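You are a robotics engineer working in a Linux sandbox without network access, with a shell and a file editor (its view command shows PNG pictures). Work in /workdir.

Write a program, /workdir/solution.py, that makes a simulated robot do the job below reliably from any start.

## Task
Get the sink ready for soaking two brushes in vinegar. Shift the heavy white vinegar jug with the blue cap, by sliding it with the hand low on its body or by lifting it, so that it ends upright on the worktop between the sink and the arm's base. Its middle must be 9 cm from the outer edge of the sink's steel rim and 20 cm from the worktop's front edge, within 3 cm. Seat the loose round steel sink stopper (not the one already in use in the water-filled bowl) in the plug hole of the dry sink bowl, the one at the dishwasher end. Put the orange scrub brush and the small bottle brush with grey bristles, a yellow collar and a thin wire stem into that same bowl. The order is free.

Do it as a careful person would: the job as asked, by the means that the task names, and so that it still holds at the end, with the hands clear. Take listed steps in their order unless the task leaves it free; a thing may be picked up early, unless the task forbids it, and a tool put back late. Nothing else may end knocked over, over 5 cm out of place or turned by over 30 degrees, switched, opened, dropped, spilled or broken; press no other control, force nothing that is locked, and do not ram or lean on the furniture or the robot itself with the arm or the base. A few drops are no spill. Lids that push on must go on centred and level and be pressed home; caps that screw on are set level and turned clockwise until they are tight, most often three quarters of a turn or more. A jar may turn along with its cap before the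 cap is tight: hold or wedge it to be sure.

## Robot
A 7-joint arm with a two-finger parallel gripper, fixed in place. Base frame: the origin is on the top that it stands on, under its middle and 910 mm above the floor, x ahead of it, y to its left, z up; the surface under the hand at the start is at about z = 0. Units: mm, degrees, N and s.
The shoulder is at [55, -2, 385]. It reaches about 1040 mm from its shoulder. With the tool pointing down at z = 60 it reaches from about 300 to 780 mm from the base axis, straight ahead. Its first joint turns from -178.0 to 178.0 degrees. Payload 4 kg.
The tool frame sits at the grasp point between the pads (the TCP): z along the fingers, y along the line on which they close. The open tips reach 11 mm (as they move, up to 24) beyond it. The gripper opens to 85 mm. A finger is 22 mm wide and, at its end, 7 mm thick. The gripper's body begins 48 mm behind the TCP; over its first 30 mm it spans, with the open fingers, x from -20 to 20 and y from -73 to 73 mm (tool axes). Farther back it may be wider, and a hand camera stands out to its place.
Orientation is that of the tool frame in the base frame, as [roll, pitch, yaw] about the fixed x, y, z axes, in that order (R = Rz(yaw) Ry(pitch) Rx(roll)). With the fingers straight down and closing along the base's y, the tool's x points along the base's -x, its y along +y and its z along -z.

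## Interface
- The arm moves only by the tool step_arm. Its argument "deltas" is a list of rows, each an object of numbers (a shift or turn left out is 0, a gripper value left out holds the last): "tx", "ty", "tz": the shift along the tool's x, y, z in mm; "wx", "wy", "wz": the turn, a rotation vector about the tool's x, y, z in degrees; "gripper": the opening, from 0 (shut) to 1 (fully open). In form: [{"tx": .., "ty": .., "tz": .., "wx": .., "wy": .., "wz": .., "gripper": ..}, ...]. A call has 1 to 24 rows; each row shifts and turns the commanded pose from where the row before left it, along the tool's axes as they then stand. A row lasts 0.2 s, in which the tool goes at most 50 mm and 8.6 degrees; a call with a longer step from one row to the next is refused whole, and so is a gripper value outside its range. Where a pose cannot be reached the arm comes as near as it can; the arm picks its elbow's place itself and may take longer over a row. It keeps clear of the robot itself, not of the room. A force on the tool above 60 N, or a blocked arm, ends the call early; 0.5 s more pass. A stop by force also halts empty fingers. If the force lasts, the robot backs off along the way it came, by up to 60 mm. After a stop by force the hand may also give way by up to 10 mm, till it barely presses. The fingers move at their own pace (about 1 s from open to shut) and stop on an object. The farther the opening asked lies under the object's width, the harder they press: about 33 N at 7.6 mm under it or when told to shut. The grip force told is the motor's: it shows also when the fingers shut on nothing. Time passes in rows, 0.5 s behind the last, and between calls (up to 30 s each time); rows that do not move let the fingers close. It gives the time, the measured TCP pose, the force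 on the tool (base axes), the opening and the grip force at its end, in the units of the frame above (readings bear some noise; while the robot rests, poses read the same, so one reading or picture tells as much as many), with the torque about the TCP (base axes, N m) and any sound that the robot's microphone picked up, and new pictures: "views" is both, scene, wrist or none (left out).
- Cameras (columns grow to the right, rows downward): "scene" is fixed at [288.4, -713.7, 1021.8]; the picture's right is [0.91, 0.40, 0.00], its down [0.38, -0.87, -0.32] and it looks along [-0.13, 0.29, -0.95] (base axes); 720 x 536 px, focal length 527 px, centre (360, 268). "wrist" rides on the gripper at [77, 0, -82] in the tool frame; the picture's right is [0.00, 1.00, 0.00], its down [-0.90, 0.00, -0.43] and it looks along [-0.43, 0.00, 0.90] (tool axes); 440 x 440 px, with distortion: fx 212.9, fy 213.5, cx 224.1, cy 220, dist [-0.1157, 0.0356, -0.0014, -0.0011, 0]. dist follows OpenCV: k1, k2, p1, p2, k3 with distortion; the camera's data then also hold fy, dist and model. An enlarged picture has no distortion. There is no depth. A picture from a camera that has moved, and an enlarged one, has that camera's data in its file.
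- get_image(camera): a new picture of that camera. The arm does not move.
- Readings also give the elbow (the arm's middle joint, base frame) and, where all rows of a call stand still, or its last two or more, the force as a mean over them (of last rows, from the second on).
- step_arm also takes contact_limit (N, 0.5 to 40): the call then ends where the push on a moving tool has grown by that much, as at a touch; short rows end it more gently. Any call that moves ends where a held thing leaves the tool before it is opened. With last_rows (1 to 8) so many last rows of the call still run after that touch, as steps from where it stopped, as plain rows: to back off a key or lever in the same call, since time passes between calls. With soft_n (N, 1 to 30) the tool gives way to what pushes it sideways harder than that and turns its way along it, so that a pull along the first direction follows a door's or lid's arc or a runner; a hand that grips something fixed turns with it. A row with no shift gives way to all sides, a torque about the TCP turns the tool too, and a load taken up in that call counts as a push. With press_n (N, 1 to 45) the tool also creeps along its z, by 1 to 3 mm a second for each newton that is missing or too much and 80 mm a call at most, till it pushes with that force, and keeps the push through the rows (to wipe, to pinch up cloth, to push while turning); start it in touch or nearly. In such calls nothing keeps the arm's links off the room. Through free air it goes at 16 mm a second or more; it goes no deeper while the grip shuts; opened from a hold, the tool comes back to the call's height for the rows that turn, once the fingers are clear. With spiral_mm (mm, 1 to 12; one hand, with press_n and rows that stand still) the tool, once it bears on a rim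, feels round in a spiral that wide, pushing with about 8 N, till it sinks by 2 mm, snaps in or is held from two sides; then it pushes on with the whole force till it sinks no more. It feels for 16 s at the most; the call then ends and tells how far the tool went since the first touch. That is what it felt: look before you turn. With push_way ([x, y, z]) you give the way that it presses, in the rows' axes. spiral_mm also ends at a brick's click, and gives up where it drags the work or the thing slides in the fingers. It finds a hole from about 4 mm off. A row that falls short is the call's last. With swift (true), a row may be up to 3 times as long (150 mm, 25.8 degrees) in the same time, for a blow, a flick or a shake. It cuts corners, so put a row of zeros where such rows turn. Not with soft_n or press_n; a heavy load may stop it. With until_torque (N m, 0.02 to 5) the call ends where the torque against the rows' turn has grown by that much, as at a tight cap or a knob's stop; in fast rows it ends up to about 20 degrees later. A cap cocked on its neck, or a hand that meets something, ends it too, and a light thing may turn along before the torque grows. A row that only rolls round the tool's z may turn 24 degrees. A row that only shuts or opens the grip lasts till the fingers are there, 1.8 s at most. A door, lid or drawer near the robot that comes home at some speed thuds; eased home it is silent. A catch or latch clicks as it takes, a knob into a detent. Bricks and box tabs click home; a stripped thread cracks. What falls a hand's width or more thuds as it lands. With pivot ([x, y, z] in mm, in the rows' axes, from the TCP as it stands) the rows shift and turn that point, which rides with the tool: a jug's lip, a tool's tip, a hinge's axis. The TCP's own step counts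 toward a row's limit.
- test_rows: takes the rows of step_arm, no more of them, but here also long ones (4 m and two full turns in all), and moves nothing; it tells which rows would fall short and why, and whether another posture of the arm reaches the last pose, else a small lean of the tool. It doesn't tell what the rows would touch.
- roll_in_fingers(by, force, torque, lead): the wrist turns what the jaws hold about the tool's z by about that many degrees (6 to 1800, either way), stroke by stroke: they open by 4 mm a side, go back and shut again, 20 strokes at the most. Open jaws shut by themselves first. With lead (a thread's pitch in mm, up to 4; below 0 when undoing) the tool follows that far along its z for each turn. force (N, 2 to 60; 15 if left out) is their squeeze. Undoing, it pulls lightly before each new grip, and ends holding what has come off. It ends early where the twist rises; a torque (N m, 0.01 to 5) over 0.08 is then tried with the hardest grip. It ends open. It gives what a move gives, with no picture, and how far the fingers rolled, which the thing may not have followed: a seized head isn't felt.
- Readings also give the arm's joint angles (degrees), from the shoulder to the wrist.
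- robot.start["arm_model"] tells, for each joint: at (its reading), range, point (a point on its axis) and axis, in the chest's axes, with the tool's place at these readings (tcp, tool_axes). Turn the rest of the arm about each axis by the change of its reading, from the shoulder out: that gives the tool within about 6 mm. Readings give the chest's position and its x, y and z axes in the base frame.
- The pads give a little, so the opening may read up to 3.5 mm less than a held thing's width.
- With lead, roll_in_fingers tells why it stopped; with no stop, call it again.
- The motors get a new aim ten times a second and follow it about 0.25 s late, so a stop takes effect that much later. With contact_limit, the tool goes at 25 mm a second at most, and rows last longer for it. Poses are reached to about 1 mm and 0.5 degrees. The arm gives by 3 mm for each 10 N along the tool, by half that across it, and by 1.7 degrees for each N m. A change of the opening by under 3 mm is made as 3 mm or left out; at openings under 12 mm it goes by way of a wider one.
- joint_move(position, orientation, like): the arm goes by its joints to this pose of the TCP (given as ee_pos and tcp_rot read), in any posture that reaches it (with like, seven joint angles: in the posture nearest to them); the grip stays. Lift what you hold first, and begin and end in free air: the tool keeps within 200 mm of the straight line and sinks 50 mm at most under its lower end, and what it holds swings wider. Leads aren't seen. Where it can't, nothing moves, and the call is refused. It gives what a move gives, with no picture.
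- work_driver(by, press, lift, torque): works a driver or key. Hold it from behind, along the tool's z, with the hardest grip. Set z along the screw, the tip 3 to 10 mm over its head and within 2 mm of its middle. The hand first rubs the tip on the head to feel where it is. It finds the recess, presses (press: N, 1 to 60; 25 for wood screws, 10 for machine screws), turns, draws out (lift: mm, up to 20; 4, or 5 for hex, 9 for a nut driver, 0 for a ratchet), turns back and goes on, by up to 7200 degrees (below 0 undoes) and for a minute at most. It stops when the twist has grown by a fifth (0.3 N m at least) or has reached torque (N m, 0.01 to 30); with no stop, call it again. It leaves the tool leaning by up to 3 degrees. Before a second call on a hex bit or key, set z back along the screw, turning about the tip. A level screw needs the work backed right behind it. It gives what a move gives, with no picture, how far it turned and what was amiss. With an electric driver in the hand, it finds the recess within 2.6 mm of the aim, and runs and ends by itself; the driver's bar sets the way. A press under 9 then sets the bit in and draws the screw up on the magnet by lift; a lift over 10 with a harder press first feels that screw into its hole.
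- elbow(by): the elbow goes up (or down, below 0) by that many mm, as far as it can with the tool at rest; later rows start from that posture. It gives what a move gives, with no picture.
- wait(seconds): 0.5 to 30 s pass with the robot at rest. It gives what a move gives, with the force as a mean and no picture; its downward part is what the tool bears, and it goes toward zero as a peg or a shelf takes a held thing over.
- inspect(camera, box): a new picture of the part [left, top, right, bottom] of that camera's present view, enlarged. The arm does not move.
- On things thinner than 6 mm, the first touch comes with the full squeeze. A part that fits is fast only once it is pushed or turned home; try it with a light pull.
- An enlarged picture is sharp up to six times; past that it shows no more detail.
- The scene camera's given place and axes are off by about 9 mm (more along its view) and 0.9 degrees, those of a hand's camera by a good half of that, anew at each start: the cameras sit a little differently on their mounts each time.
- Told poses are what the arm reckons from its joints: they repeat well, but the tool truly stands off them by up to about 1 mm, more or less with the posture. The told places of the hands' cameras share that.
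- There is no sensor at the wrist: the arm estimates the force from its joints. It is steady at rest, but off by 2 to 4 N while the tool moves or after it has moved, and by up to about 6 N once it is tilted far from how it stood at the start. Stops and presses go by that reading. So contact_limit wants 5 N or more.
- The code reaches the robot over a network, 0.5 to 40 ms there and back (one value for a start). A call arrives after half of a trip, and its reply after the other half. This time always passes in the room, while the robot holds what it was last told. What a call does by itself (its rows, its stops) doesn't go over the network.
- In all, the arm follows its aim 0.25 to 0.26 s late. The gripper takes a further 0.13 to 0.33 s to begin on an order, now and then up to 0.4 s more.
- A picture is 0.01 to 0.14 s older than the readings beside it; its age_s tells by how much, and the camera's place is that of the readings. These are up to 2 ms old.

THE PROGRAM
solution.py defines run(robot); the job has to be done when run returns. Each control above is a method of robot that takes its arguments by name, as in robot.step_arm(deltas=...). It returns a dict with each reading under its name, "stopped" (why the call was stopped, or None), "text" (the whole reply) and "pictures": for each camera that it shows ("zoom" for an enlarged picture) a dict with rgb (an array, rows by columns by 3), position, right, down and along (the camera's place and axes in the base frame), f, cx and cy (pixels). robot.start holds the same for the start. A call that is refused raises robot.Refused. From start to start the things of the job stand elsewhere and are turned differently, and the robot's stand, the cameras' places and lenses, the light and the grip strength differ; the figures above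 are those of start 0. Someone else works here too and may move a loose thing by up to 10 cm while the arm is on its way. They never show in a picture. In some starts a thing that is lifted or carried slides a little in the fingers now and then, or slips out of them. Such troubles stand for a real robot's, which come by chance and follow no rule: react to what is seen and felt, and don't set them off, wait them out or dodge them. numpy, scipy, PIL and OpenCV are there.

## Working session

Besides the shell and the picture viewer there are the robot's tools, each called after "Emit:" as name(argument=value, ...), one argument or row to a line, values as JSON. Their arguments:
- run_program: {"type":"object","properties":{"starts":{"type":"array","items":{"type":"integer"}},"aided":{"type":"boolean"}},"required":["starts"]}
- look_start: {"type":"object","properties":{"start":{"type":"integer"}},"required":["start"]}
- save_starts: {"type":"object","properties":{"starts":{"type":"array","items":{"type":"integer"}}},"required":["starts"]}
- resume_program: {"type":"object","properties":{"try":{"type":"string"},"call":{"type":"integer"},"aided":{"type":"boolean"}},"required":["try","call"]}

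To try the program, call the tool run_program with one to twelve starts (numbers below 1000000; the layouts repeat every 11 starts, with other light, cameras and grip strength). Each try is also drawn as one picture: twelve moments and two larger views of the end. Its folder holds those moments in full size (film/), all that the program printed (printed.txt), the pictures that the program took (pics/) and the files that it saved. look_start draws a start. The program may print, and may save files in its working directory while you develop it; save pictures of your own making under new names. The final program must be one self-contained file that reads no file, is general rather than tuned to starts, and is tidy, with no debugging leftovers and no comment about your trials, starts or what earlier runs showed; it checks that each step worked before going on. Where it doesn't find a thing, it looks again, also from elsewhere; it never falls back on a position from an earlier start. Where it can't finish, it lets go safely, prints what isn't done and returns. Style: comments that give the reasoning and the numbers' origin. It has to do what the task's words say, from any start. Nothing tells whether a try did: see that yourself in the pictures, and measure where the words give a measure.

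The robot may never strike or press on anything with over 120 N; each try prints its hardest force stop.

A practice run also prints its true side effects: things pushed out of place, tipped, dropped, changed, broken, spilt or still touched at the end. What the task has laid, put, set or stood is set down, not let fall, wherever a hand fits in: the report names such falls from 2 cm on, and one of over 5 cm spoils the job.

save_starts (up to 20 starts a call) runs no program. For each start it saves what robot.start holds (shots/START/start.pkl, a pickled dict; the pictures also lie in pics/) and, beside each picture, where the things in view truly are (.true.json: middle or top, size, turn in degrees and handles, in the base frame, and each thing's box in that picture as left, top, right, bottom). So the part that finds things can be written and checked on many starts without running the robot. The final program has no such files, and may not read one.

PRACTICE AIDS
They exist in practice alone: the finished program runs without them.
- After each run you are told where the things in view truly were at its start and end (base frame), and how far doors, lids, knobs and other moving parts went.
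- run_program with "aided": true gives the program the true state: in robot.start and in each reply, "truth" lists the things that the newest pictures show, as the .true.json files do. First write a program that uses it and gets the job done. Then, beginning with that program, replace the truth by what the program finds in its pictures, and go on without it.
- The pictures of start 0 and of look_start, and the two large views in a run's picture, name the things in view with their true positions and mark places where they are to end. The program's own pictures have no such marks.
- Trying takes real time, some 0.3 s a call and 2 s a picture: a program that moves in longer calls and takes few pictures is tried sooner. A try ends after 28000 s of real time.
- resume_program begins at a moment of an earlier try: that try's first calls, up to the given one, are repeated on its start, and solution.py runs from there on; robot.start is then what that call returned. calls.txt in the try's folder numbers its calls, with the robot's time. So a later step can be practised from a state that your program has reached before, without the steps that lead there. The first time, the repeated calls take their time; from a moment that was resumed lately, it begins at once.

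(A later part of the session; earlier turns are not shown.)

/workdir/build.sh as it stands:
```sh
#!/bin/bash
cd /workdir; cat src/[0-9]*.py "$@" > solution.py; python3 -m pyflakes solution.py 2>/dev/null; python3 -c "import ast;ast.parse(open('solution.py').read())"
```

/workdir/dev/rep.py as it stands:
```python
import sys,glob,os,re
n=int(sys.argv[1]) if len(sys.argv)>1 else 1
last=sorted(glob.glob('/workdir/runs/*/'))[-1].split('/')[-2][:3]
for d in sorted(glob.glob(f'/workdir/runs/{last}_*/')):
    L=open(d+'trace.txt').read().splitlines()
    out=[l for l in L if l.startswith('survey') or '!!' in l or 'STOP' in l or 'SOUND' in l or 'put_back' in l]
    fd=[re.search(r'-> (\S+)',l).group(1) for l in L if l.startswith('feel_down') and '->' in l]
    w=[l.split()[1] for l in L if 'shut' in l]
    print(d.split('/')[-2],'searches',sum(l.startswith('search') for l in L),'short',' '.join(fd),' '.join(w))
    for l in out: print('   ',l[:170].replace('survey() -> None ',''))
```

```bash
cd /workdir; cut -c1-520 runs/040_start37/trace.txt | head -70
```

```text
search(sink stopper) -> ([507.3  23.6  14. ], -42.5)  cpu0
  shut w0.0 at [391.    3.  341.1]
feel_down([515.2  -1.3  36.1]) -> -0.0 F[0.6 3.7 1.4] w0.0 el[381. 174. 598.] cpu0
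take_aim(sink stopper) -> ([506.6  26.8  20. ], -42.0)  cpu0
feel_down([496.3  59.6  19.2]) -> 0.3 F[0.  2.5 1.1] w85.0 el[363. 229. 583.] cpu0
  shut w80.8 at [507.1  25.8  19.8]
feel_down([498.5   1.2  41. ]) -> -0.3 F[0.4 3.  1.4] w80.8 el[395. 217. 535.] cpu0
turn_over([507.3  23.6  20. ]) -> None  cpu1
search(sink stopper) -> ([499.8  34.3  14. ], -40.7)  cpu1
plan(sink stopper) -> (hand(-101,18,-0), [ 754.5 -165.7 -162. ], hand(-56,18,-0))  cpu0
take_aim(sink stopper) -> ([498.3  33.9  14. ], -41.1)  cpu2
feel_down([496.5  36.6  39.2]) -> -6.9 F[0.7 3.  0.9] w27.6 el[366. 158. 628.] cpu0
  shut w0.0 at [498.2  35.3  32.6]
search(sink stopper) -> ([418.6  73.5  14. ], -35.1)  cpu1
plan(sink stopper) -> (hand(100,47,-0), [498.5   1.3  14. ], hand(-125,47,-0))  cpu1
take_aim(sink stopper) -> ([420.4  73.1  14. ], -35.2)  cpu1
feel_down([431.5  70.   39.1]) -> -3.4 F[0.4 0.4 1.2] w28.0 el[433. -56. 505.] cpu0
  shut w16.4 at [429.   70.9  37.6]
feel_down([497.1   9.4  37.6]) -> 0.3 F[-0.6  2.3 -0.3] w16.4 el[376. 237. 552.] cpu0
search(sink stopper) -> ([500.3  -0.1  14. ], -44.9)  cpu1
plan(sink stopper) -> (hand(-90,18,-0), [ 754.5 -165.7 -162. ], hand(-60,18,-0))  cpu0
take_aim(sink stopper) -> ([499.6   0.   14. ], -45.1)  cpu2
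feel_down([494.6  -0.4  39.2]) -> -0.4 F[0.7 1.7 1. ] w28.0 el[368. 137. 634.] cpu0
  shut w16.4 at [495.8   0.1  39.7]
feel_down([ 751.8 -165.  -136.3]) -> -0.6 F[0.6 1.  1.6] w16.4 el[445. -82. 380.] cpu0
```

```bash
cd /workdir; ls runs | tail -4; rm -rf src_bak2; cp -r src src_bak2; ./build.sh dev/dbg.py; wc -l solution.py; grep -n "def draw_back\|def turn_over\|upright" src/25_room.py src/60_job.py
```

```text
037_start32
038_start32
039_start20
040_start37
1311 solution.py
src/25_room.py:116:        here, turned, upright = self.arm.pos, self.arm.rot, hand(self.room.along)
src/25_room.py:121:                yield from ([(middle, rot)], [(middle, upright)], rise + [(middle, upright)] + sink,
src/25_room.py:139:    def draw_back(self):
src/60_job.py:209:        """Possible grips as (cost, twist, lean, tip), best first: upright, yet tipped away from what is near."""
src/60_job.py:407:    def turn_over(self, point, way):
src/60_job.py:412:        15 degrees past the upright, and tips onto its underside when it is let go.
```

Emit:
run_program(
  starts=[100,101,102,103,104,105,106,107,108,109,110],
)

```text
start 100: the program ran to its end; ended at 266 s after 128 calls; force stops 0; side effects: none; picture: runs/041_start100/film.png
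truly, at the start (base frame, mm): cleaning vinegar jug middle [168.0, -270.0, 157.0], turned 136.0 degrees; sink-side worktop top [293.0, -364.0, 0.0], turned 135.0 degrees; sink stopper middle [179.0, -548.0, 14.0], turned -39.0 degrees; right plug hole top [416.0, -650.0, -176.0], turned 135.0 degrees; bottle brush middle [45.0, -542.0, 15.0], turned 126.0 degrees; right sink bowl top [411.0, -672.0, -159.0], turned 135.0 degrees; scrub brush middle [25.0, -584.0, 27.0], turned 135.0 degrees; vinegar jug cap middle [180.0, -288.0, 309.0], turned 136.0 degrees; big plastic cup middle [280.0, -175.0, 142.0], turned 180.0 degrees; big plastic cup middle [280.0, -175.0, 122.0], turned 112.0 degrees; big plastic cup middle [280.0, -175.0, 103.0], turned 135.0 degrees
truly, at the end (base frame, mm): cleaning vinegar jug middle [282.0, -362.0, 157.0], turned 137.0 degrees; sink stopper middle [417.0, -650.0, -162.0], turned -9.0 degrees; right plug hole top [416.0, -650.0, -176.0], turned 135.0 degrees; bottle brush middle [434.0, -640.0, -149.0], turned 143.0 degrees; right sink bowl top [411.0, -672.0, -159.0], turned 135.0 degrees; scrub brush middle [486.0, -566.0, -150.0], turned -47.0 degrees; vinegar jug cap middle [295.0, -380.0, 309.0], turned 137.0 degrees; big plastic cup middle [280.0, -175.0, 142.0], turned 180.0 degrees; big plastic cup middle [280.0, -175.0, 122.0], turned 112.0 degrees; big plastic cup middle [280.0, -175.0, 103.0], turned 135.0 degrees
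truly, parts that move: pull-down spray head slides from 0 (shut) to 60 (open) mm: -0 at the start, -0 to -0 on the way, -0 at the end; soap dispenser pump slides from 0 (shut) to 14 (open) mm: -0 at the start, -0 to -0 on the way, -0 at the end; tap heat collar turns from 0 (shut) to 60 (open) degrees: 0 at the start, 0 to 0 on the way, 0 at the end; tap lever turns from 0 (shut) to 40 (open) degrees: 0 at the start, 0 to 0 on the way, 0 at the end; tap spout turns from 0 (shut) to -75 (open) degrees: 0 at the start, 0 to 0 on the way, 0 at the end
All is in place.

start 101: the program ran to its end; ended at 296 s after 133 calls; force stops 0; side effects: none; picture: runs/041_start101/film.png
truly, at the start (base frame, mm): cleaning vinegar jug middle [168.0, -270.0, 157.0], turned 136.0 degrees; sink-side worktop top [293.0, -364.0, 0.0], turned 135.0 degrees; sink stopper middle [201.0, -530.0, 14.0], turned -153.0 degrees; right plug hole top [416.0, -650.0, -176.0], turned 135.0 degrees; bottle brush middle [45.0, -542.0, 15.0], turned 126.0 degrees; right sink bowl top [411.0, -672.0, -159.0], turned 135.0 degrees; scrub brush middle [25.0, -584.0, 27.0], turned 135.0 degrees; vinegar jug cap middle [180.0, -288.0, 309.0], turned 136.0 degrees; big plastic cup middle [280.0, -175.0, 142.0], turned 180.0 degrees; big plastic cup middle [280.0, -175.0, 122.0], turned 112.0 degrees; big plastic cup middle [280.0, -175.0, 103.0], turned 135.0 degrees; pull-down spray head middle [401.0, -726.0, 198.0], slid to -0.0 (shut 0.0, open 60.0); crumpled plastic wrap middle [101.0, -476.0, 19.0]; rinse aid cap middle [-36.0, -573.0, 121.0], turned 135.0 degrees; dish brush middle [11.0, -680.0, 123.0], turned -45.0 degrees; soap dispenser pump middle [134.0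, -738.0, 62.0], slid to -0.0 (shut 0.0, open 14.0)
truly, at the end (base frame, mm): cleaning vinegar jug middle [282.0, -365.0, 157.0], turned 137.0 degrees; sink stopper middle [416.0, -650.0, -162.0], turned -153.0 degrees; right plug hole top [416.0, -650.0, -176.0], turned 135.0 degrees; bottle brush middle [421.0, -559.0, -146.0], turned 45.0 degrees; right sink bowl top [411.0, -672.0, -159.0], turned 135.0 degrees; scrub brush middle [532.0, -616.0, -149.0], turned -47.0 degrees; vinegar jug cap middle [295.0, -382.0, 309.0], turned 137.0 degrees; big plastic cup middle [280.0, -175.0, 142.0], turned 180.0 degrees; big plastic cup middle [280.0, -175.0, 122.0], turned 112.0 degrees; big plastic cup middle [280.0, -175.0, 103.0], turned 135.0 degrees
truly, parts that move: pull-down spray head slides from 0 (shut) to 60 (open) mm: -0 at the start, -0 to -0 on the way, -0 at the end; soap dispenser pump slides from 0 (shut) to 14 (open) mm: -0 at the start, -0 to -0 on the way, -0 at the end; tap spout turns from 0 (shut) to -75 (open) degrees: 0 at the start, 0 to 0 on the way, 0 at the end
All is in place.

start 102: the program ran to its end; ended at 249 s after 125 calls; force stops 0; side effects: none; picture: runs/041_start102/film.png
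truly, at the start (base frame, mm): cleaning vinegar jug middle [169.0, -321.0, 157.0], turned 31.0 degrees; sink-side worktop top [293.0, -364.0, 0.0], turned 135.0 degrees; sink stopper middle [139.0, -603.0, 14.0], turned 135.0 degrees; right plug hole top [416.0, -650.0, -176.0], turned 135.0 degrees; bottle brush middle [45.0, -542.0, 15.0], turned 126.0 degrees; right sink bowl top [411.0, -672.0, -159.0], turned 135.0 degrees; scrub brush middle [25.0, -584.0, 27.0], turned 135.0 degrees; vinegar jug cap middle [149.0, -328.0, 309.0], turned 31.0 degrees; rinse aid cap middle [-36.0, -573.0, 121.0], turned 135.0 degrees; crumpled plastic wrap middle [101.0, -476.0, 19.0]; dish brush middle [11.0, -680.0, 123.0], turned -45.0 degrees; rinse aid bottle middle [-36.0, -573.0, 72.0], turned 135.0 degrees; big plastic cup middle [280.0, -175.0, 142.0], turned 180.0 degrees; golf ball middle [8.0, -617.0, 39.0], turned 135.0 degrees; spout brush middle [69.0, -731.0, 106.0], turned -47.0 degrees; big plastic cup middle [280.0, -175.0, 122.0], turned 112.0 degrees
truly, at the end (base frame, mm): cleaning vinegar jug middle [293.0, -366.0, 157.0], turned 31.0 degrees; sink stopper middle [418.0, -652.0, -163.0], turned 151.0 degrees; right plug hole top [416.0, -650.0, -176.0], turned 135.0 degrees; bottle brush middle [458.0, -597.0, -146.0], turned 134.0 degrees; right sink bowl top [411.0, -672.0, -159.0], turned 135.0 degrees; scrub brush middle [485.0, -566.0, -150.0], turned -46.0 degrees; vinegar jug cap middle [273.0, -373.0, 309.0], turned 31.0 degrees; big plastic cup middle [280.0, -175.0, 142.0], turned 180.0 degrees; big plastic cup middle [280.0, -175.0, 122.0], turned 112.0 degrees; big plastic cup middle [280.0, -175.0, 103.0], turned 135.0 degrees
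truly, parts that move: pull-down spray head slides from 0 (shut) to 60 (open) mm: -0 at the start, -0 to -0 on the way, -0 at the end; soap dispenser pump slides from 0 (shut) to 14 (open) mm: -0 at the start, -0 to -0 on the way, -0 at the end; tap heat collar turns from 0 (shut) to 60 (open) degrees: 0 at the start, 0 to 0 on the way, 0 at the end; tap spout turns from 0 (shut) to -75 (open) degrees: 0 at the start, 0 to 0 on the way, 0 at the end
All is in place.

start 103: the program ran to its end; ended at 276 s after 129 calls; force stops 0; side effects: none; picture: runs/041_start103/film.png
truly, at the start (base frame, mm): cleaning vinegar jug middle [135.0, -292.0, 157.0], turned 130.0 degrees; sink-side worktop top [293.0, -364.0, 0.0], turned 135.0 degrees; sink stopper middle [194.0, -522.0, 14.0], turned 37.0 degrees; right plug hole top [416.0, -650.0, -176.0], turned 135.0 degrees; bottle brush middle [45.0, -542.0, 15.0], turned 126.0 degrees; right sink bowl top [411.0, -672.0, -159.0], turned 135.0 degrees; scrub brush middle [25.0, -584.0, 27.0], turned 135.0 degrees; vinegar jug cap middle [145.0, -311.0, 309.0], turned 130.0 degrees; pull-down spray head middle [401.0, -726.0, 198.0], slid to -0.0 (shut 0.0, open 60.0); crumpled plastic wrap middle [101.0, -476.0, 19.0]; big plastic cup middle [280.0, -175.0, 142.0], turned 180.0 degrees; big plastic cup middle [280.0, -175.0, 122.0], turned 112.0 degrees; dish brush middle [11.0, -680.0, 123.0], turned -45.0 degrees; rinse aid cap middle [-36.0, -573.0, 121.0], turned 135.0 degrees; big plastic cup middle [280.0, -175.0, 103.0], turned 135.0 degrees; spout brush middle [69.0, -731.0, 106.0], turned -47.0 degrees
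truly, at the end (base frame, mm): cleaning vinegar jug middle [281.0, -360.0, 157.0], turned 130.0 degrees; sink stopper middle [417.0, -652.0, -162.0], turned 6.0 degrees; right plug hole top [416.0, -650.0, -176.0], turned 135.0 degrees; bottle brush middle [419.0, -560.0, -146.0], turned 47.0 degrees; right sink bowl top [411.0, -672.0, -159.0], turned 135.0 degrees; scrub brush middle [533.0, -616.0, -149.0], turned -46.0 degrees; vinegar jug cap middle [292.0, -379.0, 309.0], turned 130.0 degrees; big plastic cup middle [280.0, -175.0, 142.0], turned 180.0 degrees; big plastic cup middle [280.0, -175.0, 122.0], turned 112.0 degrees; big plastic cup middle [280.0, -175.0, 103.0], turned 135.0 degrees
truly, parts that move: pull-down spray head slides from 0 (shut) to 60 (open) mm: -0 at the start, -0 to -0 on the way, -0 at the end; soap dispenser pump slides from 0 (shut) to 14 (open) mm: -0 at the start, -0 to -0 on the way, -0 at the end; tap heat collar turns from 0 (shut) to 60 (open) degrees: 0 at the start, 0 to 0 on the way, 0 at the end; tap lever turns from 0 (shut) to 40 (open) degrees: 0 at the start, 0 to 0 on the way, 0 at the end; spray bottle trigger turns from 0 (shut) to 20 (open) degrees: -0 at the start, -0 to -0 on the way, -0 at the end
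All is in place.

start 104: the program ran to its end; ended at 289 s after 140 calls; force stops 0; side effects: none; picture: runs/041_start104/film.png
truly, at the start (base frame, mm): cleaning vinegar jug middle [146.0, -312.0, 157.0], turned 24.0 degrees; sink-side worktop top [293.0, -364.0, 0.0], turned 135.0 degrees; sink stopper middle [174.0, -543.0, 14.0], turned -38.0 degrees; right plug hole top [416.0, -650.0, -176.0], turned 135.0 degrees; bottle brush middle [45.0, -542.0, 15.0], turned 126.0 degrees; right sink bowl top [411.0, -672.0, -159.0], turned 135.0 degrees; scrub brush middle [25.0, -584.0, 27.0], turned 135.0 degrees; vinegar jug cap middle [125.0, -317.0, 309.0], turned 24.0 degrees; big plastic cup middle [280.0, -175.0, 142.0], turned 180.0 degrees; crumpled plastic wrap middle [101.0, -476.0, 19.0]; big plastic cup middle [280.0, -175.0, 122.0], turned 112.0 degrees; rinse aid cap middle [-36.0, -573.0, 121.0], turned 135.0 degrees; big plastic cup middle [280.0, -175.0, 103.0], turned 135.0 degrees; dish brush middle [11.0, -680.0, 123.0], turned -45.0 degrees; rinse aid bottle middle [-36.0, -573.0, 72.0], turned 135.0 degrees; pull-down spray head middle [401.0, -726.0, 198.0], slid to -0.0 (shut 0.0, open 60.0)
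truly, at the end (base frame, mm): cleaning vinegar jug middle [294.0, -368.0, 157.0], turned 27.0 degrees; sink stopper middle [414.0, -650.0, -162.0], turned -54.0 degrees; right plug hole top [416.0, -650.0, -176.0], turned 135.0 degrees; bottle brush middle [443.0, -651.0, -149.0], turned 124.0 degrees; right sink bowl top [411.0, -672.0, -159.0], turned 135.0 degrees; scrub brush middle [482.0, -566.0, -150.0], turned -46.0 degrees; vinegar jug cap middle [273.0, -375.0, 309.0], turned 27.0 degrees; big plastic cup middle [280.0, -175.0, 142.0], turned 180.0 degrees; big plastic cup middle [280.0, -175.0, 122.0], turned 112.0 degrees; big plastic cup middle [280.0, -175.0, 103.0], turned 135.0 degrees
truly, parts that move: pull-down spray head slides from 0 (shut) to 60 (open) mm: -0 at the start, -0 to -0 on the way, -0 at the end; soap dispenser pump slides from 0 (shut) to 14 (open) mm: -0 at the start, -0 to -0 on the way, -0 at the end; tap heat collar turns from 0 (shut) to 60 (open) degrees: 0 at the start, 0 to 0 on the way, 0 at the end; tap lever turns from 0 (shut) to 40 (open) degrees: 0 at the start, 0 to 0 on the way, 0 at the end; tap spout turns from 0 (shut) to -75 (open) degrees: 0 at the start, 0 to 0 on the way, 0 at the end; spray bottle trigger turns from 0 (shut) to 20 (open) degrees: -0 at the start, -0 to -0 on the way, -0 at the end
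All is in place.

start 105: the program ran to its end; ended at 262 s after 130 calls; force stops 0; side effects: none; picture: runs/041_start105/film.png
truly, at the start (base frame, mm): cleaning vinegar jug middle [148.0, -310.0, 157.0], turned -44.0 degrees; sink-side worktop top [293.0, -364.0, 0.0], turned 135.0 degrees; sink stopper middle [187.0, -531.0, 14.0], turned 81.0 degrees; right plug hole top [416.0, -650.0, -176.0], turned 135.0 degrees; bottle brush middle [45.0, -542.0, 15.0], turned 126.0 degrees; right sink bowl top [411.0, -672.0, -159.0], turned 135.0 degrees; scrub brush middle [25.0, -584.0, 27.0], turned 135.0 degrees; spray bottle trigger middle [-278.0, -236.0, 225.0], turned to -0.0 degrees (shut 0.0, open 20.0); rinse aid cap middle [-36.0, -573.0, 121.0], turned 135.0 degrees; vinegar jug cap middle [135.0, -292.0, 309.0], turned -44.0 degrees; spray bottle middle [-304.0, -262.0, 135.0], turned -135.0 degrees; rinse aid bottle middle [-36.0, -573.0, 72.0], turned 135.0 degrees; dish brush middle [11.0, -680.0, 123.0], turned -45.0 degrees; golf ball middle [8.0, -617.0, 39.0], turned 135.0 degrees; sink caddy middle [-5.0, -610.0, 48.0], turned 135.0 degrees
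truly, at the end (base frame, mm): cleaning vinegar jug middle [291.0, -379.0, 157.0], turned -46.0 degrees; sink stopper middle [418.0, -650.0, -162.0], turned 81.0 degrees; right plug hole top [416.0, -650.0, -176.0], turned 135.0 degrees; bottle brush middle [428.0, -641.0, -149.0], turned 141.0 degrees; right sink bowl top [411.0, -672.0, -159.0], turned 135.0 degrees; scrub brush middle [487.0, -564.0, -150.0], turned -46.0 degrees; vinegar jug cap middle [278.0, -361.0, 309.0], turned -46.0 degrees; big plastic cup middle [280.0, -175.0, 142.0], turned 180.0 degrees; big plastic cup middle [280.0, -175.0, 122.0], turned 112.0 degrees; big plastic cup middle [280.0, -175.0, 103.0], turned 135.0 degrees
truly, parts that move: spray bottle trigger turns from 0 (shut) to 20 (open) degrees: -0 at the start, -0 to -0 on the way, -0 at the end; pull-down spray head slides from 0 (shut) to 60 (open) mm: -0 at the start, -0 to -0 on the way, -0 at the end; soap dispenser pump slides from 0 (shut) to 14 (open) mm: -0 at the start, -0 to -0 on the way, -0 at the end; tap heat collar turns from 0 (shut) to 60 (open) degrees: 0 at the start, 0 to 0 on the way, 0 at the end; tap lever turns from 0 (shut) to 40 (open) degrees: 0 at the start, 0 to 0 on the way, 0 at the end; tap spout turns from 0 (shut) to -75 (open) degrees: 0 at the start, 0 to 0 on the way, 0 at the end
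All is in place.

start 106: the program ran to its end; ended at 329 s after 156 calls; force stops 0; side effects: none; picture: runs/041_start106/film.png
truly, at the start (base frame, mm): cleaning vinegar jug middle [131.0, -311.0, 157.0], turned 138.0 degrees; sink-side worktop top [293.0, -364.0, 0.0], turned 135.0 degrees; sink stopper middle [139.0, -603.0, 14.0], turned 135.0 degrees; right plug hole top [416.0, -650.0, -176.0], turned 135.0 degrees; bottle brush middle [45.0, -542.0, 15.0], turned 126.0 degrees; right sink bowl top [411.0, -672.0, -159.0], turned 135.0 degrees; scrub brush middle [25.0, -584.0, 27.0], turned 135.0 degrees; big plastic cup middle [280.0, -175.0, 142.0], turned 180.0 degrees; big plastic cup middle [280.0, -175.0, 122.0], turned 112.0 degrees; vinegar jug cap middle [144.0, -328.0, 309.0], turned 138.0 degrees; big plastic cup middle [280.0, -175.0, 103.0], turned 135.0 degrees
truly, at the end (base frame, mm): cleaning vinegar jug middle [281.0, -361.0, 157.0], turned 140.0 degrees; sink stopper middle [417.0, -651.0, -162.0], turned 159.0 degrees; right plug hole top [416.0, -650.0, -176.0], turned 135.0 degrees; bottle brush middle [454.0, -585.0, -146.0], turned 130.0 degrees; right sink bowl top [411.0, -672.0, -159.0], turned 135.0 degrees; scrub brush middle [536.0, -618.0, -149.0], turned -47.0 degrees; vinegar jug cap middle [295.0, -378.0, 309.0], turned 140.0 degrees; big plastic cup middle [280.0, -175.0, 142.0], turned 180.0 degrees; big plastic cup middle [280.0, -175.0, 122.0], turned 112.0 degrees; big plastic cup middle [280.0, -175.0, 103.0], turned 135.0 degrees
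truly, parts that move: pull-down spray head slides from 0 (shut) to 60 (open) mm: -0 at the start, -0 to -0 on the way, -0 at the end; soap dispenser pump slides from 0 (shut) to 14 (open) mm: -0 at the start, -0 to -0 on the way, -0 at the end; tap heat collar turns from 0 (shut) to 60 (open) degrees: 0 at the start, 0 to 0 on the way, 0 at the end; tap spout turns from 0 (shut) to -75 (open) degrees: 0 at the start, 0 to 0 on the way, 0 at the end
All is in place.

start 107: the program ran to its end; ended at 258 s after 128 calls; force stops 0; side effects: none; picture: runs/041_start107/film.png
truly, at the start (base frame, mm): cleaning vinegar jug middle [154.0, -299.0, 157.0], turned 133.0 degrees; sink-side worktop top [293.0, -364.0, 0.0], turned 135.0 degrees; sink stopper middle [139.0, -603.0, 14.0], turned 135.0 degrees; right plug hole top [416.0, -650.0, -176.0], turned 135.0 degrees; bottle brush middle [45.0, -542.0, 15.0], turned 126.0 degrees; right sink bowl top [411.0, -672.0, -159.0], turned 135.0 degrees; scrub brush middle [25.0, -584.0, 27.0], turned 135.0 degrees; vinegar jug cap middle [165.0, -318.0, 309.0], turned 133.0 degrees; big plastic cup middle [280.0, -175.0, 142.0], turned 180.0 degrees; big plastic cup middle [280.0, -175.0, 122.0], turned 112.0 degrees; big plastic cup middle [280.0, -175.0, 103.0], turned 135.0 degrees; crumpled plastic wrap middle [101.0, -476.0, 19.0]
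truly, at the end (base frame, mm): cleaning vinegar jug middle [284.0, -362.0, 157.0], turned 133.0 degrees; sink stopper middle [416.0, -651.0, -162.0], turned 150.0 degrees; right plug hole top [416.0, -650.0, -176.0], turned 135.0 degrees; bottle brush middle [452.0, -592.0, -146.0], turned 119.0 degrees; right sink bowl top [411.0, -672.0, -159.0], turned 135.0 degrees; scrub brush middle [532.0, -616.0, -149.0], turned -47.0 degrees; vinegar jug cap middle [296.0, -380.0, 309.0], turned 133.0 degrees; big plastic cup middle [280.0, -175.0, 142.0], turned 180.0 degrees; big plastic cup middle [280.0, -175.0, 122.0], turned 112.0 degrees; big plastic cup middle [280.0, -175.0, 103.0], turned 135.0 degrees
truly, parts that move: pull-down spray head slides from 0 (shut) to 60 (open) mm: -0 at the start, -0 to -0 on the way, -0 at the end; soap dispenser pump slides from 0 (shut) to 14 (open) mm: -0 at the start, -0 to -0 on the way, -0 at the end; tap spout turns from 0 (shut) to -75 (open) degrees: 0 at the start, 0 to 0 on the way, 0 at the end
All is in place.

start 108: the program ran to its end; ended at 257 s after 130 calls; force stops 0; side effects: none; picture: runs/041_start108/film.png
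truly, at the start (base frame, mm): cleaning vinegar jug middle [150.0, -321.0, 157.0], turned -129.0 degrees; sink-side worktop top [293.0, -364.0, 0.0], turned 135.0 degrees; sink stopper middle [194.0, -534.0, 14.0], turned 28.0 degrees; right plug hole top [416.0, -650.0, -176.0], turned 135.0 degrees; bottle brush middle [45.0, -542.0, 15.0], turned 126.0 degrees; right sink bowl top [411.0, -672.0, -159.0], turned 135.0 degrees; scrub brush middle [25.0, -584.0, 27.0], turned 135.0 degrees; vinegar jug cap middle [166.0, -307.0, 309.0], turned -129.0 degrees; big plastic cup middle [280.0, -175.0, 142.0], turned 180.0 degrees; big plastic cup middle [280.0, -175.0, 122.0], turned 112.0 degrees; big plastic cup middle [280.0, -175.0, 103.0], turned 135.0 degrees
truly, at the end (base frame, mm): cleaning vinegar jug middle [284.0, -371.0, 157.0], turned -129.0 degrees; sink stopper middle [417.0, -652.0, -162.0], turned 12.0 degrees; right plug hole top [416.0, -650.0, -176.0], turned 135.0 degrees; bottle brush middle [437.0, -557.0, -145.0], turned 115.0 degrees; right sink bowl top [411.0, -672.0, -159.0], turned 135.0 degrees; scrub brush middle [533.0, -615.0, -149.0], turned -48.0 degrees; vinegar jug cap middle [301.0, -357.0, 309.0], turned -129.0 degrees; big plastic cup middle [280.0, -175.0, 142.0], turned 180.0 degrees; big plastic cup middle [280.0, -175.0, 122.0], turned 112.0 degrees; big plastic cup middle [280.0, -175.0, 103.0], turned 135.0 degrees
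truly, parts that move: pull-down spray head slides from 0 (shut) to 60 (open) mm: -0 at the start, -0 to -0 on the way, -0 at the end; soap dispenser pump slides from 0 (shut) to 14 (open) mm: -0 at the start, -0 to -0 on the way, -0 at the end
All is in place.

start 109: the program ran to its end; ended at 247 s after 128 calls; force stops 0; side effects: none; picture: runs/041_start109/film.png
truly, at the start (base frame, mm): cleaning vinegar jug middle [151.0, -314.0, 157.0], turned -146.0 degrees; sink-side worktop top [293.0, -364.0, 0.0], turned 135.0 degrees; sink stopper middle [139.0, -603.0, 14.0], turned 135.0 degrees; right plug hole top [416.0, -650.0, -176.0], turned 135.0 degrees; bottle brush middle [45.0, -542.0, 15.0], turned 126.0 degrees; right sink bowl top [411.0, -672.0, -159.0], turned 135.0 degrees; scrub brush middle [25.0, -584.0, 27.0], turned 135.0 degrees; vinegar jug cap middle [171.0, -305.0, 309.0], turned -146.0 degrees; crumpled plastic wrap middle [101.0, -476.0, 19.0]; pull-down spray head middle [401.0, -726.0, 198.0], slid to -0.0 (shut 0.0, open 60.0); dish brush middle [11.0, -680.0, 123.0], turned -45.0 degrees; rinse aid cap middle [-36.0, -573.0, 121.0], turned 135.0 degrees; spout brush middle [69.0, -731.0, 106.0], turned -47.0 degrees; straw brush middle [33.0, -721.0, 89.0], turned -47.0 degrees; soap dispenser pump middle [134.0, -738.0, 62.0], slid to -0.0 (shut 0.0, open 14.0); golf ball middle [8.0, -617.0, 39.0], turned 135.0 degrees
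truly, at the end (base frame, mm): cleaning vinegar jug middle [273.0, -372.0, 157.0], turned -146.0 degrees; sink stopper middle [417.0, -652.0, -162.0], turned 151.0 degrees; right plug hole top [416.0, -650.0, -176.0], turned 135.0 degrees; bottle brush middle [454.0, -586.0, -146.0], turned 129.0 degrees; right sink bowl top [411.0, -672.0, -159.0], turned 135.0 degrees; scrub brush middle [483.0, -565.0, -150.0], turned -47.0 degrees; vinegar jug cap middle [293.0, -364.0, 309.0], turned -146.0 degrees; big plastic cup middle [280.0, -175.0, 142.0], turned 180.0 degrees; big plastic cup middle [280.0, -175.0, 122.0], turned 112.0 degrees; big plastic cup middle [280.0, -175.0, 103.0], turned 135.0 degrees
truly, parts that move: pull-down spray head slides from 0 (shut) to 60 (open) mm: -0 at the start, -0 to -0 on the way, -0 at the end; soap dispenser pump slides from 0 (shut) to 14 (open) mm: -0 at the start, -0 to -0 on the way, -0 at the end; tap heat collar turns from 0 (shut) to 60 (open) degrees: 0 at the start, 0 to 0 on the way, 0 at the end; tap lever turns from 0 (shut) to 40 (open) degrees: 0 at the start, 0 to 0 on the way, 0 at the end
All is in place.

start 110: the program ran to its end; ended at 281 s after 132 calls; force stops 0; side effects: none; picture: runs/041_start110/film.png
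truly, at the start (base frame, mm): cleaning vinegar jug middle [137.0, -312.0, 157.0], turned -123.0 degrees; sink-side worktop top [293.0, -364.0, 0.0], turned 135.0 degrees; sink stopper middle [139.0, -603.0, 14.0], turned 135.0 degrees; right plug hole top [416.0, -650.0, -176.0], turned 135.0 degrees; bottle brush middle [45.0, -542.0, 15.0], turned 126.0 degrees; right sink bowl top [411.0, -672.0, -159.0], turned 135.0 degrees; scrub brush middle [25.0, -584.0, 27.0], turned 135.0 degrees; vinegar jug cap middle [152.0, -296.0, 309.0], turned -123.0 degrees; big plastic cup middle [280.0, -175.0, 142.0], turned 180.0 degrees; crumpled plastic wrap middle [101.0, -476.0, 19.0]; big plastic cup middle [280.0, -175.0, 122.0], turned 112.0 degrees; big plastic cup middle [280.0, -175.0, 103.0], turned 135.0 degrees; rinse aid cap middle [-36.0, -573.0, 121.0], turned 135.0 degrees; rinse aid bottle middle [-36.0, -573.0, 72.0], turned 135.0 degrees; dish brush middle [11.0, -680.0, 123.0], turned -45.0 degrees; golf ball middle [8.0, -617.0, 39.0], turned 135.0 degrees
truly, at the end (base frame, mm): cleaning vinegar jug middle [277.0, -381.0, 157.0], turned -124.0 degrees; sink stopper middle [415.0, -652.0, -162.0], turned 151.0 degrees; right plug hole top [416.0, -650.0, -176.0], turned 135.0 degrees; bottle brush middle [422.0, -563.0, -146.0], turned 45.0 degrees; right sink bowl top [411.0, -672.0, -159.0], turned 135.0 degrees; scrub brush middle [531.0, -618.0, -149.0], turned -47.0 degrees; vinegar jug cap middle [292.0, -365.0, 309.0], turned -124.0 degrees; big plastic cup middle [280.0, -175.0, 142.0], turned 180.0 degrees; big plastic cup middle [280.0, -175.0, 122.0], turned 112.0 degrees; big plastic cup middle [280.0, -175.0, 103.0], turned 135.0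 degrees
truly, parts that move: pull-down spray head slides from 0 (shut) to 60 (open) mm: -0 at the start, -0 to -0 on the way, -0 at the end; soap dispenser pump slides from 0 (shut) to 14 (open) mm: -0 at the start, -0 to -0 on the way, -0 at the end; tap heat collar turns from 0 (shut) to 60 (open) degrees: 0 at the start, 0 to 0 on the way, 0 at the end; tap spout turns from 0 (shut) to -75 (open) degrees: 0 at the start, 0 to 0 on the way, 0 at the end; spray bottle trigger turns from 0 (shut) to 20 (open) degrees: -0 at the start, -0 to -0 on the way, -0 at the end
All is in place.
```

```bash
cd /workdir; python3 dev/rep.py; grep -h "REFUSED\|POSTURE\|press " runs/041_*/trace.txt | cut -c1-600; grep -c REFUSED runs/041_*/trace.txt
```

```text
041_start100 searches 8 short -0.5 -0.4 1.2 -0.2 -0.4 0.5 0.0 0.3 w16.8 w22.9 w6.7 w45.1
    goal [461.9 -59.6   0. ] hole [ 753.9 -164.9 -159. ] mount [ 0.5  0.2 -0.1 -2.9  0.1 -0. ] cpu17
041_start101 searches 8 short -0.1 -0.3 -3.8 3.1 0.5 -2.2 0.1 0.8 w16.7 w25.5 w25.2 w24.1 w6.8 w45.2
    goal [461.6 -59.3   0. ] hole [ 753.4 -165.4 -159. ] mount [  0.4   0.1  -0.5   1.   -0.8 -10.7] cpu17
041_start102 searches 8 short -0.5 -0.4 3.9 -2.9 -0.2 -2.7 -0.3 0.5 w16.5 w22.8 w6.9 w45.5
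    goal [461.3 -61.    0. ] hole [ 753.6 -164.4 -159. ] mount [ 0.1  0.6  0.5  1.  -2.5  6.3] cpu15
041_start103 searches 8 short -0.3 -0.7 0.1 1.6 0.9 1.9 -0.2 0.2 w16.8 w22.6 w6.6 w45.6
    goal [462.  -59.2   0. ] hole [ 754.2 -165.5 -159. ] mount [ -0.4  -0.4   0.   -3.7   4.6 -15.6] cpu15
041_start104 searches 8 short -0.0 3.1 -5.2 -2.5 1.1 2.5 0.0 0.8 w16.4 w25.5 w25.5 w22.4 w6.8 w45.5
    goal [462.8 -62.1   0. ] hole [ 754.6 -166.1 -159. ] mount [ 0.4  0.2 -1.   2.4  1.2 -4.9] cpu15
041_start105 searches 8 short -0.1 -0.4 3.1 -2.1 -0.0 -2.7 -0.3 0.1 w16.3 w22.7 w6.7 w46.1
    goal [462.2 -58.6   0. ] hole [ 752.5 -163.2 -159. ] mount [ 0.6  0.1 -1.4 -2.8  3.  -0.7] cpu15
041_start106 searches 9 short -0.2 2.2 -2.3 0.9 -1.1 1.6 -0.4 -3.1 0.0 0.4 w16.4 w16.0 w22.9 w6.7 w45.6
    goal [462.7 -59.2   0. ] hole [ 753.3 -164.7 -159. ] mount [-0.4 -0.4 -0.2  2.3  2.3  4.1] cpu14
041_start107 searches 8 short -0.0 -0.3 2.7 -0.8 -0.1 -2.0 -0.3 0.8 w16.3 w22.8 w6.8 w45.2
    goal [462.  -60.8   0. ] hole [ 755.2 -165.8 -159. ] mount [-0.6  0.1 -0.1  0.7 -0.6  6.1] cpu15
041_start108 searches 8 short -0.5 -0.8 -1.3 2.5 0.2 -1.8 0.0 -0.1 w16.4 w22.8 w6.8 w46.0
    goal [462.3 -52.2   0. ] hole [ 751.3 -165.4 -159. ] mount [-0.1 -0.6  0.1 -4.4  5.3 -7.8] cpu14
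041_start109 searches 8 short -0.8 -0.6 0.3 0.2 -0.6 -2.6 0.6 -0.2 w16.3 w22.8 w6.9 w46.0
    goal [461.4 -61.1   0. ] hole [ 753.2 -165.2 -159. ] mount [-0.5  0.6 -0.2  4.  -3.5  2.9] cpu15
041_start110 searches 8 short 0.2 7.3 -7.8 1.9 1.0 -2.0 -0.3 0.0 w16.3 w25.5 w22.8 w6.8 w45.6
    goal [464.7 -60.9   0. ] hole [ 754.4 -168.5 -159. ] mount [ 0.2  0.2 -0.8  5.9  4.3  0.7] cpu16
      STOP t109.1 [ 751.4 -166.6 -136.3] w16.3 q[-62.  91.  -0.  42.  -1.  29.   1.] stopped in row 3: it sank and bears again, or is held from t
  REFUSED [308.8 -87.9 483.8] like [-74. -10.   0. 102.  -2.  78.  13.] from [-63.  -6.   4. 109.  -5.  52.  13.] it found no way there; nothing moved
  REFUSED [ 266.4 -133.5  483.7] like [-92.  -9.   0. 101.  -8.  82.  57.] from [-75.  19.   1.  91.  -5.  62.  32.] it found no way there; nothing moved
  REFUSED [313.  -88.3 483.5] like [-73.  -9.   0. 101.  -2.  78.  13.] from [-71.  -5.   2. 109.  -6.  52.  14.] it found no way there; nothing moved
  POSTURE [-73.3  -9.1   0.  101.3  -2.2  78.   12.9] got [-101.2   -9.5  -21.8  100.9   -7.1   78.2   19.7]
  press [ 751.9 -163.8 -133. ] -> [ 746.7 -164.2 -135.8] F[8.2 3.8 0.6] w16.1 "clock: 126.1\nee_pos: [411.9, -644.1, -135.8]\ntcp_rot: [179.7, -19.3, -54.7]\nft_force: [8.5, -3.1, 0.6]\nmean force: [-0.28, 0.57, 6.24]\ntorque: [-0.18, -0.36, 0.14]\ngrip_width: 16.1\ngripper_force: 34.9\njoint angles: [-62.5, 89.5, -0.2, 48.2, -5.2, 23.3, 12.2]\nelbow: [249.9, -376.1, 388.9]\njoints allow a turn about the tool's z of: [220.0, -200.0]\nthe tool went since the first touch: [-4.1, 3.2, -2."
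  REFUSED [ 251.2 -141.7  483.5] like [-96.  -9.   0. 102.  -9.  83.  58.] from [-83.  20.   0.  98. -10.  55.  50.] it found no way there; nothing moved
  REFUSED [309.9 -89.7 483.9] like [-74.  -9.   0. 101.  -2.  78.  13.] from [-76.  -5.   2. 108.  -6.  52.  15.] it found no way there; nothing moved
  POSTURE [-73.7  -9.4   0.  101.4  -2.2  78.2  12.7] got [-102.4  -10.4  -22.6  101.6   -7.1   77.9   19. ]
  press [ 751.4 -163.3 -134.3] -> [ 746.4 -165.  -134.2] F[ 4.2 -3.5  5.8] w16.0 "clock: 121.1\nee_pos: [411.1, -644.5, -134.2]\ntcp_rot: [179.7, -19.1, -57.9]\nft_force: [0.5, -5.5, 5.8]\nmean force: [-1.96, 1.44, 7.37]\ntorque: [-0.3, -0.05, 0.12]\ngrip_width: 16.0\ngripper_force: 37.4\njoint angles: [-62.4, 89.3, -1.2, 48.2, -0.2, 23.4, 4.8]\nelbow: [249.9, -375.2, 389.9]\njoints allow a turn about the tool's z of: [210.0, -200.0]\nthe tool went since the first touch: [-4.4, 2.2, 0.1]\n"
  REFUSED [ 278.8 -104.8  483.8] like [-86.  -9.   0. 102.  -8.  82.  57.] from [-78.  11.  -1.  91.  -6.  71.  40.] it found no way there; nothing moved
  POSTURE [-86.4  -9.4   0.  101.5  -8.4  82.4  57.3] got [-104.2   -9.7  -14.2  101.3  -11.    82.9   61.2]
  press [ 752.1 -167.9 -128.7] -> [ 751.4 -166.6 -136.3] F[0.1 2.1 0.9] w16.3 "clock: 109.1\nee_pos: [413.5, -649.1, -136.3]\ntcp_rot: [-179.1, -17.0, -61.9]\nft_force: [1.5, 1.4, 0.9]\nmean force: [0.26, 2.78, 5.56]\ntorque: [-0.05, 0.18, -0.13]\ngrip_width: 16.3\ngripper_force: 43.7\njoint angles: [-62.0, 91.2, -0.3, 42.4, -1.2, 29.4, 1.3]\nelbow: [253.0, -374.0, 376.1]\njoints allow a turn about the tool's z of: [200.0, -200.0]\nthe tool went since the first touch: [0.1, 1.2, -7.6]\n"
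runs/041_start100/trace.txt:1
runs/041_start101/trace.txt:0
runs/041_start102/trace.txt:0
runs/041_start103/trace.txt:1
runs/041_start104/trace.txt:2
runs/041_start105/trace.txt:1
runs/041_start106/trace.txt:0
runs/041_start107/trace.txt:0
runs/041_start108/trace.txt:0
runs/041_start109/trace.txt:1
runs/041_start110/trace.txt:0
```

View /workdir/runs/041_start104/film.png

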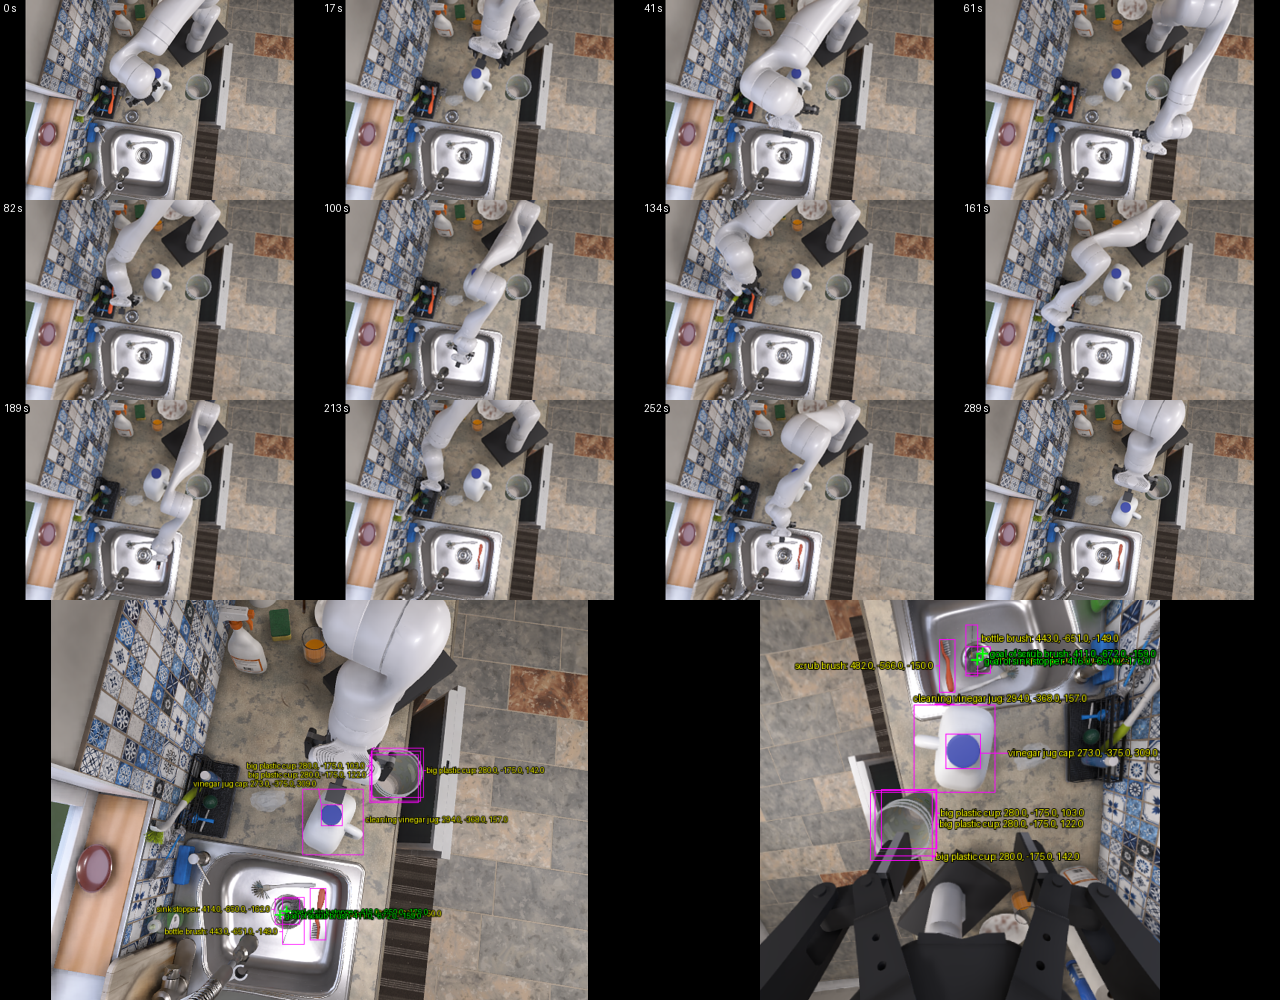

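```bash
cd /workdir; grep -h "plan(\|search(vin" runs/041_start10[0245]/trace.txt runs/041_start109/trace.txt | cut -c1-150; ls runs/041_start104/pics | grep png | tr '\n' ' '
```

```text
search(vinegar jug) -> ([327.7 -77.4 317. ], 128.0)  cpu0
plan(sink stopper) -> (hand(-87,18,-0), [ 753.9 -164.9 -162. ], hand(-57,18,-0))  cpu0
plan(scrub brush) -> (hand(134,10,6), [ 693.9  -54.9 -149. ], hand(-45,10,-0))  cpu0
plan(bottle brush) -> (hand(-52,14,-6), [ 753.9  -94.9 -147. ], hand(-45,14,-0))  cpu0
search(vinegar jug) -> ([330.5 -77.  317. ], 128.0)  cpu0
search(vinegar jug) -> ([476.3 -60.7 317. ], 132.0)  cpu0
search(vinegar jug) -> ([ 335.7 -122.9  317. ], 28.0)  cpu0
plan(sink stopper) -> (hand(-77,18,-0), [ 753.6 -164.4 -162. ], hand(-62,18,-0))  cpu0
plan(scrub brush) -> (hand(134,10,6), [ 693.6  -54.4 -149. ], hand(-45,10,-0))  cpu0
plan(bottle brush) -> (hand(-53,14,-6), [ 743.6  -94.4 -147. ], hand(-45,14,-0))  cpu1
search(vinegar jug) -> ([ 336.5 -126.7  317. ], 24.0)  cpu0
search(vinegar jug) -> ([456.2 -70.9 317. ], 28.0)  cpu0
search(vinegar jug) -> ([ 310.7 -134.5  317. ], 24.0)  cpu0
plan(sink stopper) -> (hand(-42,18,-0), [ 754.6 -166.1 -162. ], hand(-57,18,-0))  cpu0
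plan(scrub brush) -> (hand(135,10,6), [ 694.6  -56.1 -149. ], hand(-45,10,-0))  cpu0
plan(bottle brush) -> (hand(-52,14,-6), [ 784.6 -106.1 -147. ], hand(-60,19,-0))  cpu1
search(vinegar jug) -> ([ 311.  -138.1  317. ], 20.0)  cpu0
search(vinegar jug) -> ([456.5 -74.4 317. ], 24.0)  cpu0
search(vinegar jug) -> ([ 299.6 -113.   317. ], -48.0)  cpu0
plan(sink stopper) -> (hand(-56,18,-0), [ 752.5 -163.2 -162. ], hand(-56,18,-0))  cpu0
plan(scrub brush) -> (hand(135,10,6), [ 692.9  -52.9 -149. ], hand(-45,10,-0))  cpu0
plan(bottle brush) -> (hand(-53,14,-6), [ 752.8  -93.2 -147. ], hand(-45,14,-0))  cpu0
search(vinegar jug) -> ([ 298.9 -110.4  317. ], -44.0)  cpu0
search(vinegar jug) -> ([449.6 -56.7 317. ], -44.0)  cpu0
search(vinegar jug) -> ([336.7 -89.1 317. ], -144.0)  cpu0
plan(sink stopper) -> (hand(-77,18,-0), [ 753.2 -165.2 -162. ], hand(-62,18,-0))  cpu0
plan(scrub brush) -> (hand(135,10,6), [ 693.2  -55.2 -149. ], hand(-45,10,-0))  cpu0
plan(bottle brush) -> (hand(-53,14,-6), [ 733.2  -95.2 -147. ], hand(-45,14,-0))  cpu1
search(vinegar jug) -> ([336.6 -95.2 317. ], -148.0)  cpu0
search(vinegar jug) -> ([463.4 -50.9 317. ], -148.0)  cpu0
000_scene.png 000_wrist.png 008_zoom.png 009_zoom.png 010_zoom.png 014_zoom.png 017_zoom.png 020_zoom.png 024_zoom.png 026_zoom.png 030_zoom.png 035_zoom.png 039_zoom.png 041_zoom.png 045_zoom.png 046_zoom.png 050_zoom.png 055_zoom.png 076_zoom.png 080_zoom.png 082_zoom.png 087_zoom.png 089_zoom.png 114_zoom.png 117_zoom.png 120_zoom.png 124_zoom.png 127_zoom.png 144_zoom.png 146_zoom.png 153_zoom.png 156_zoom.png 170_zoom.png 
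```

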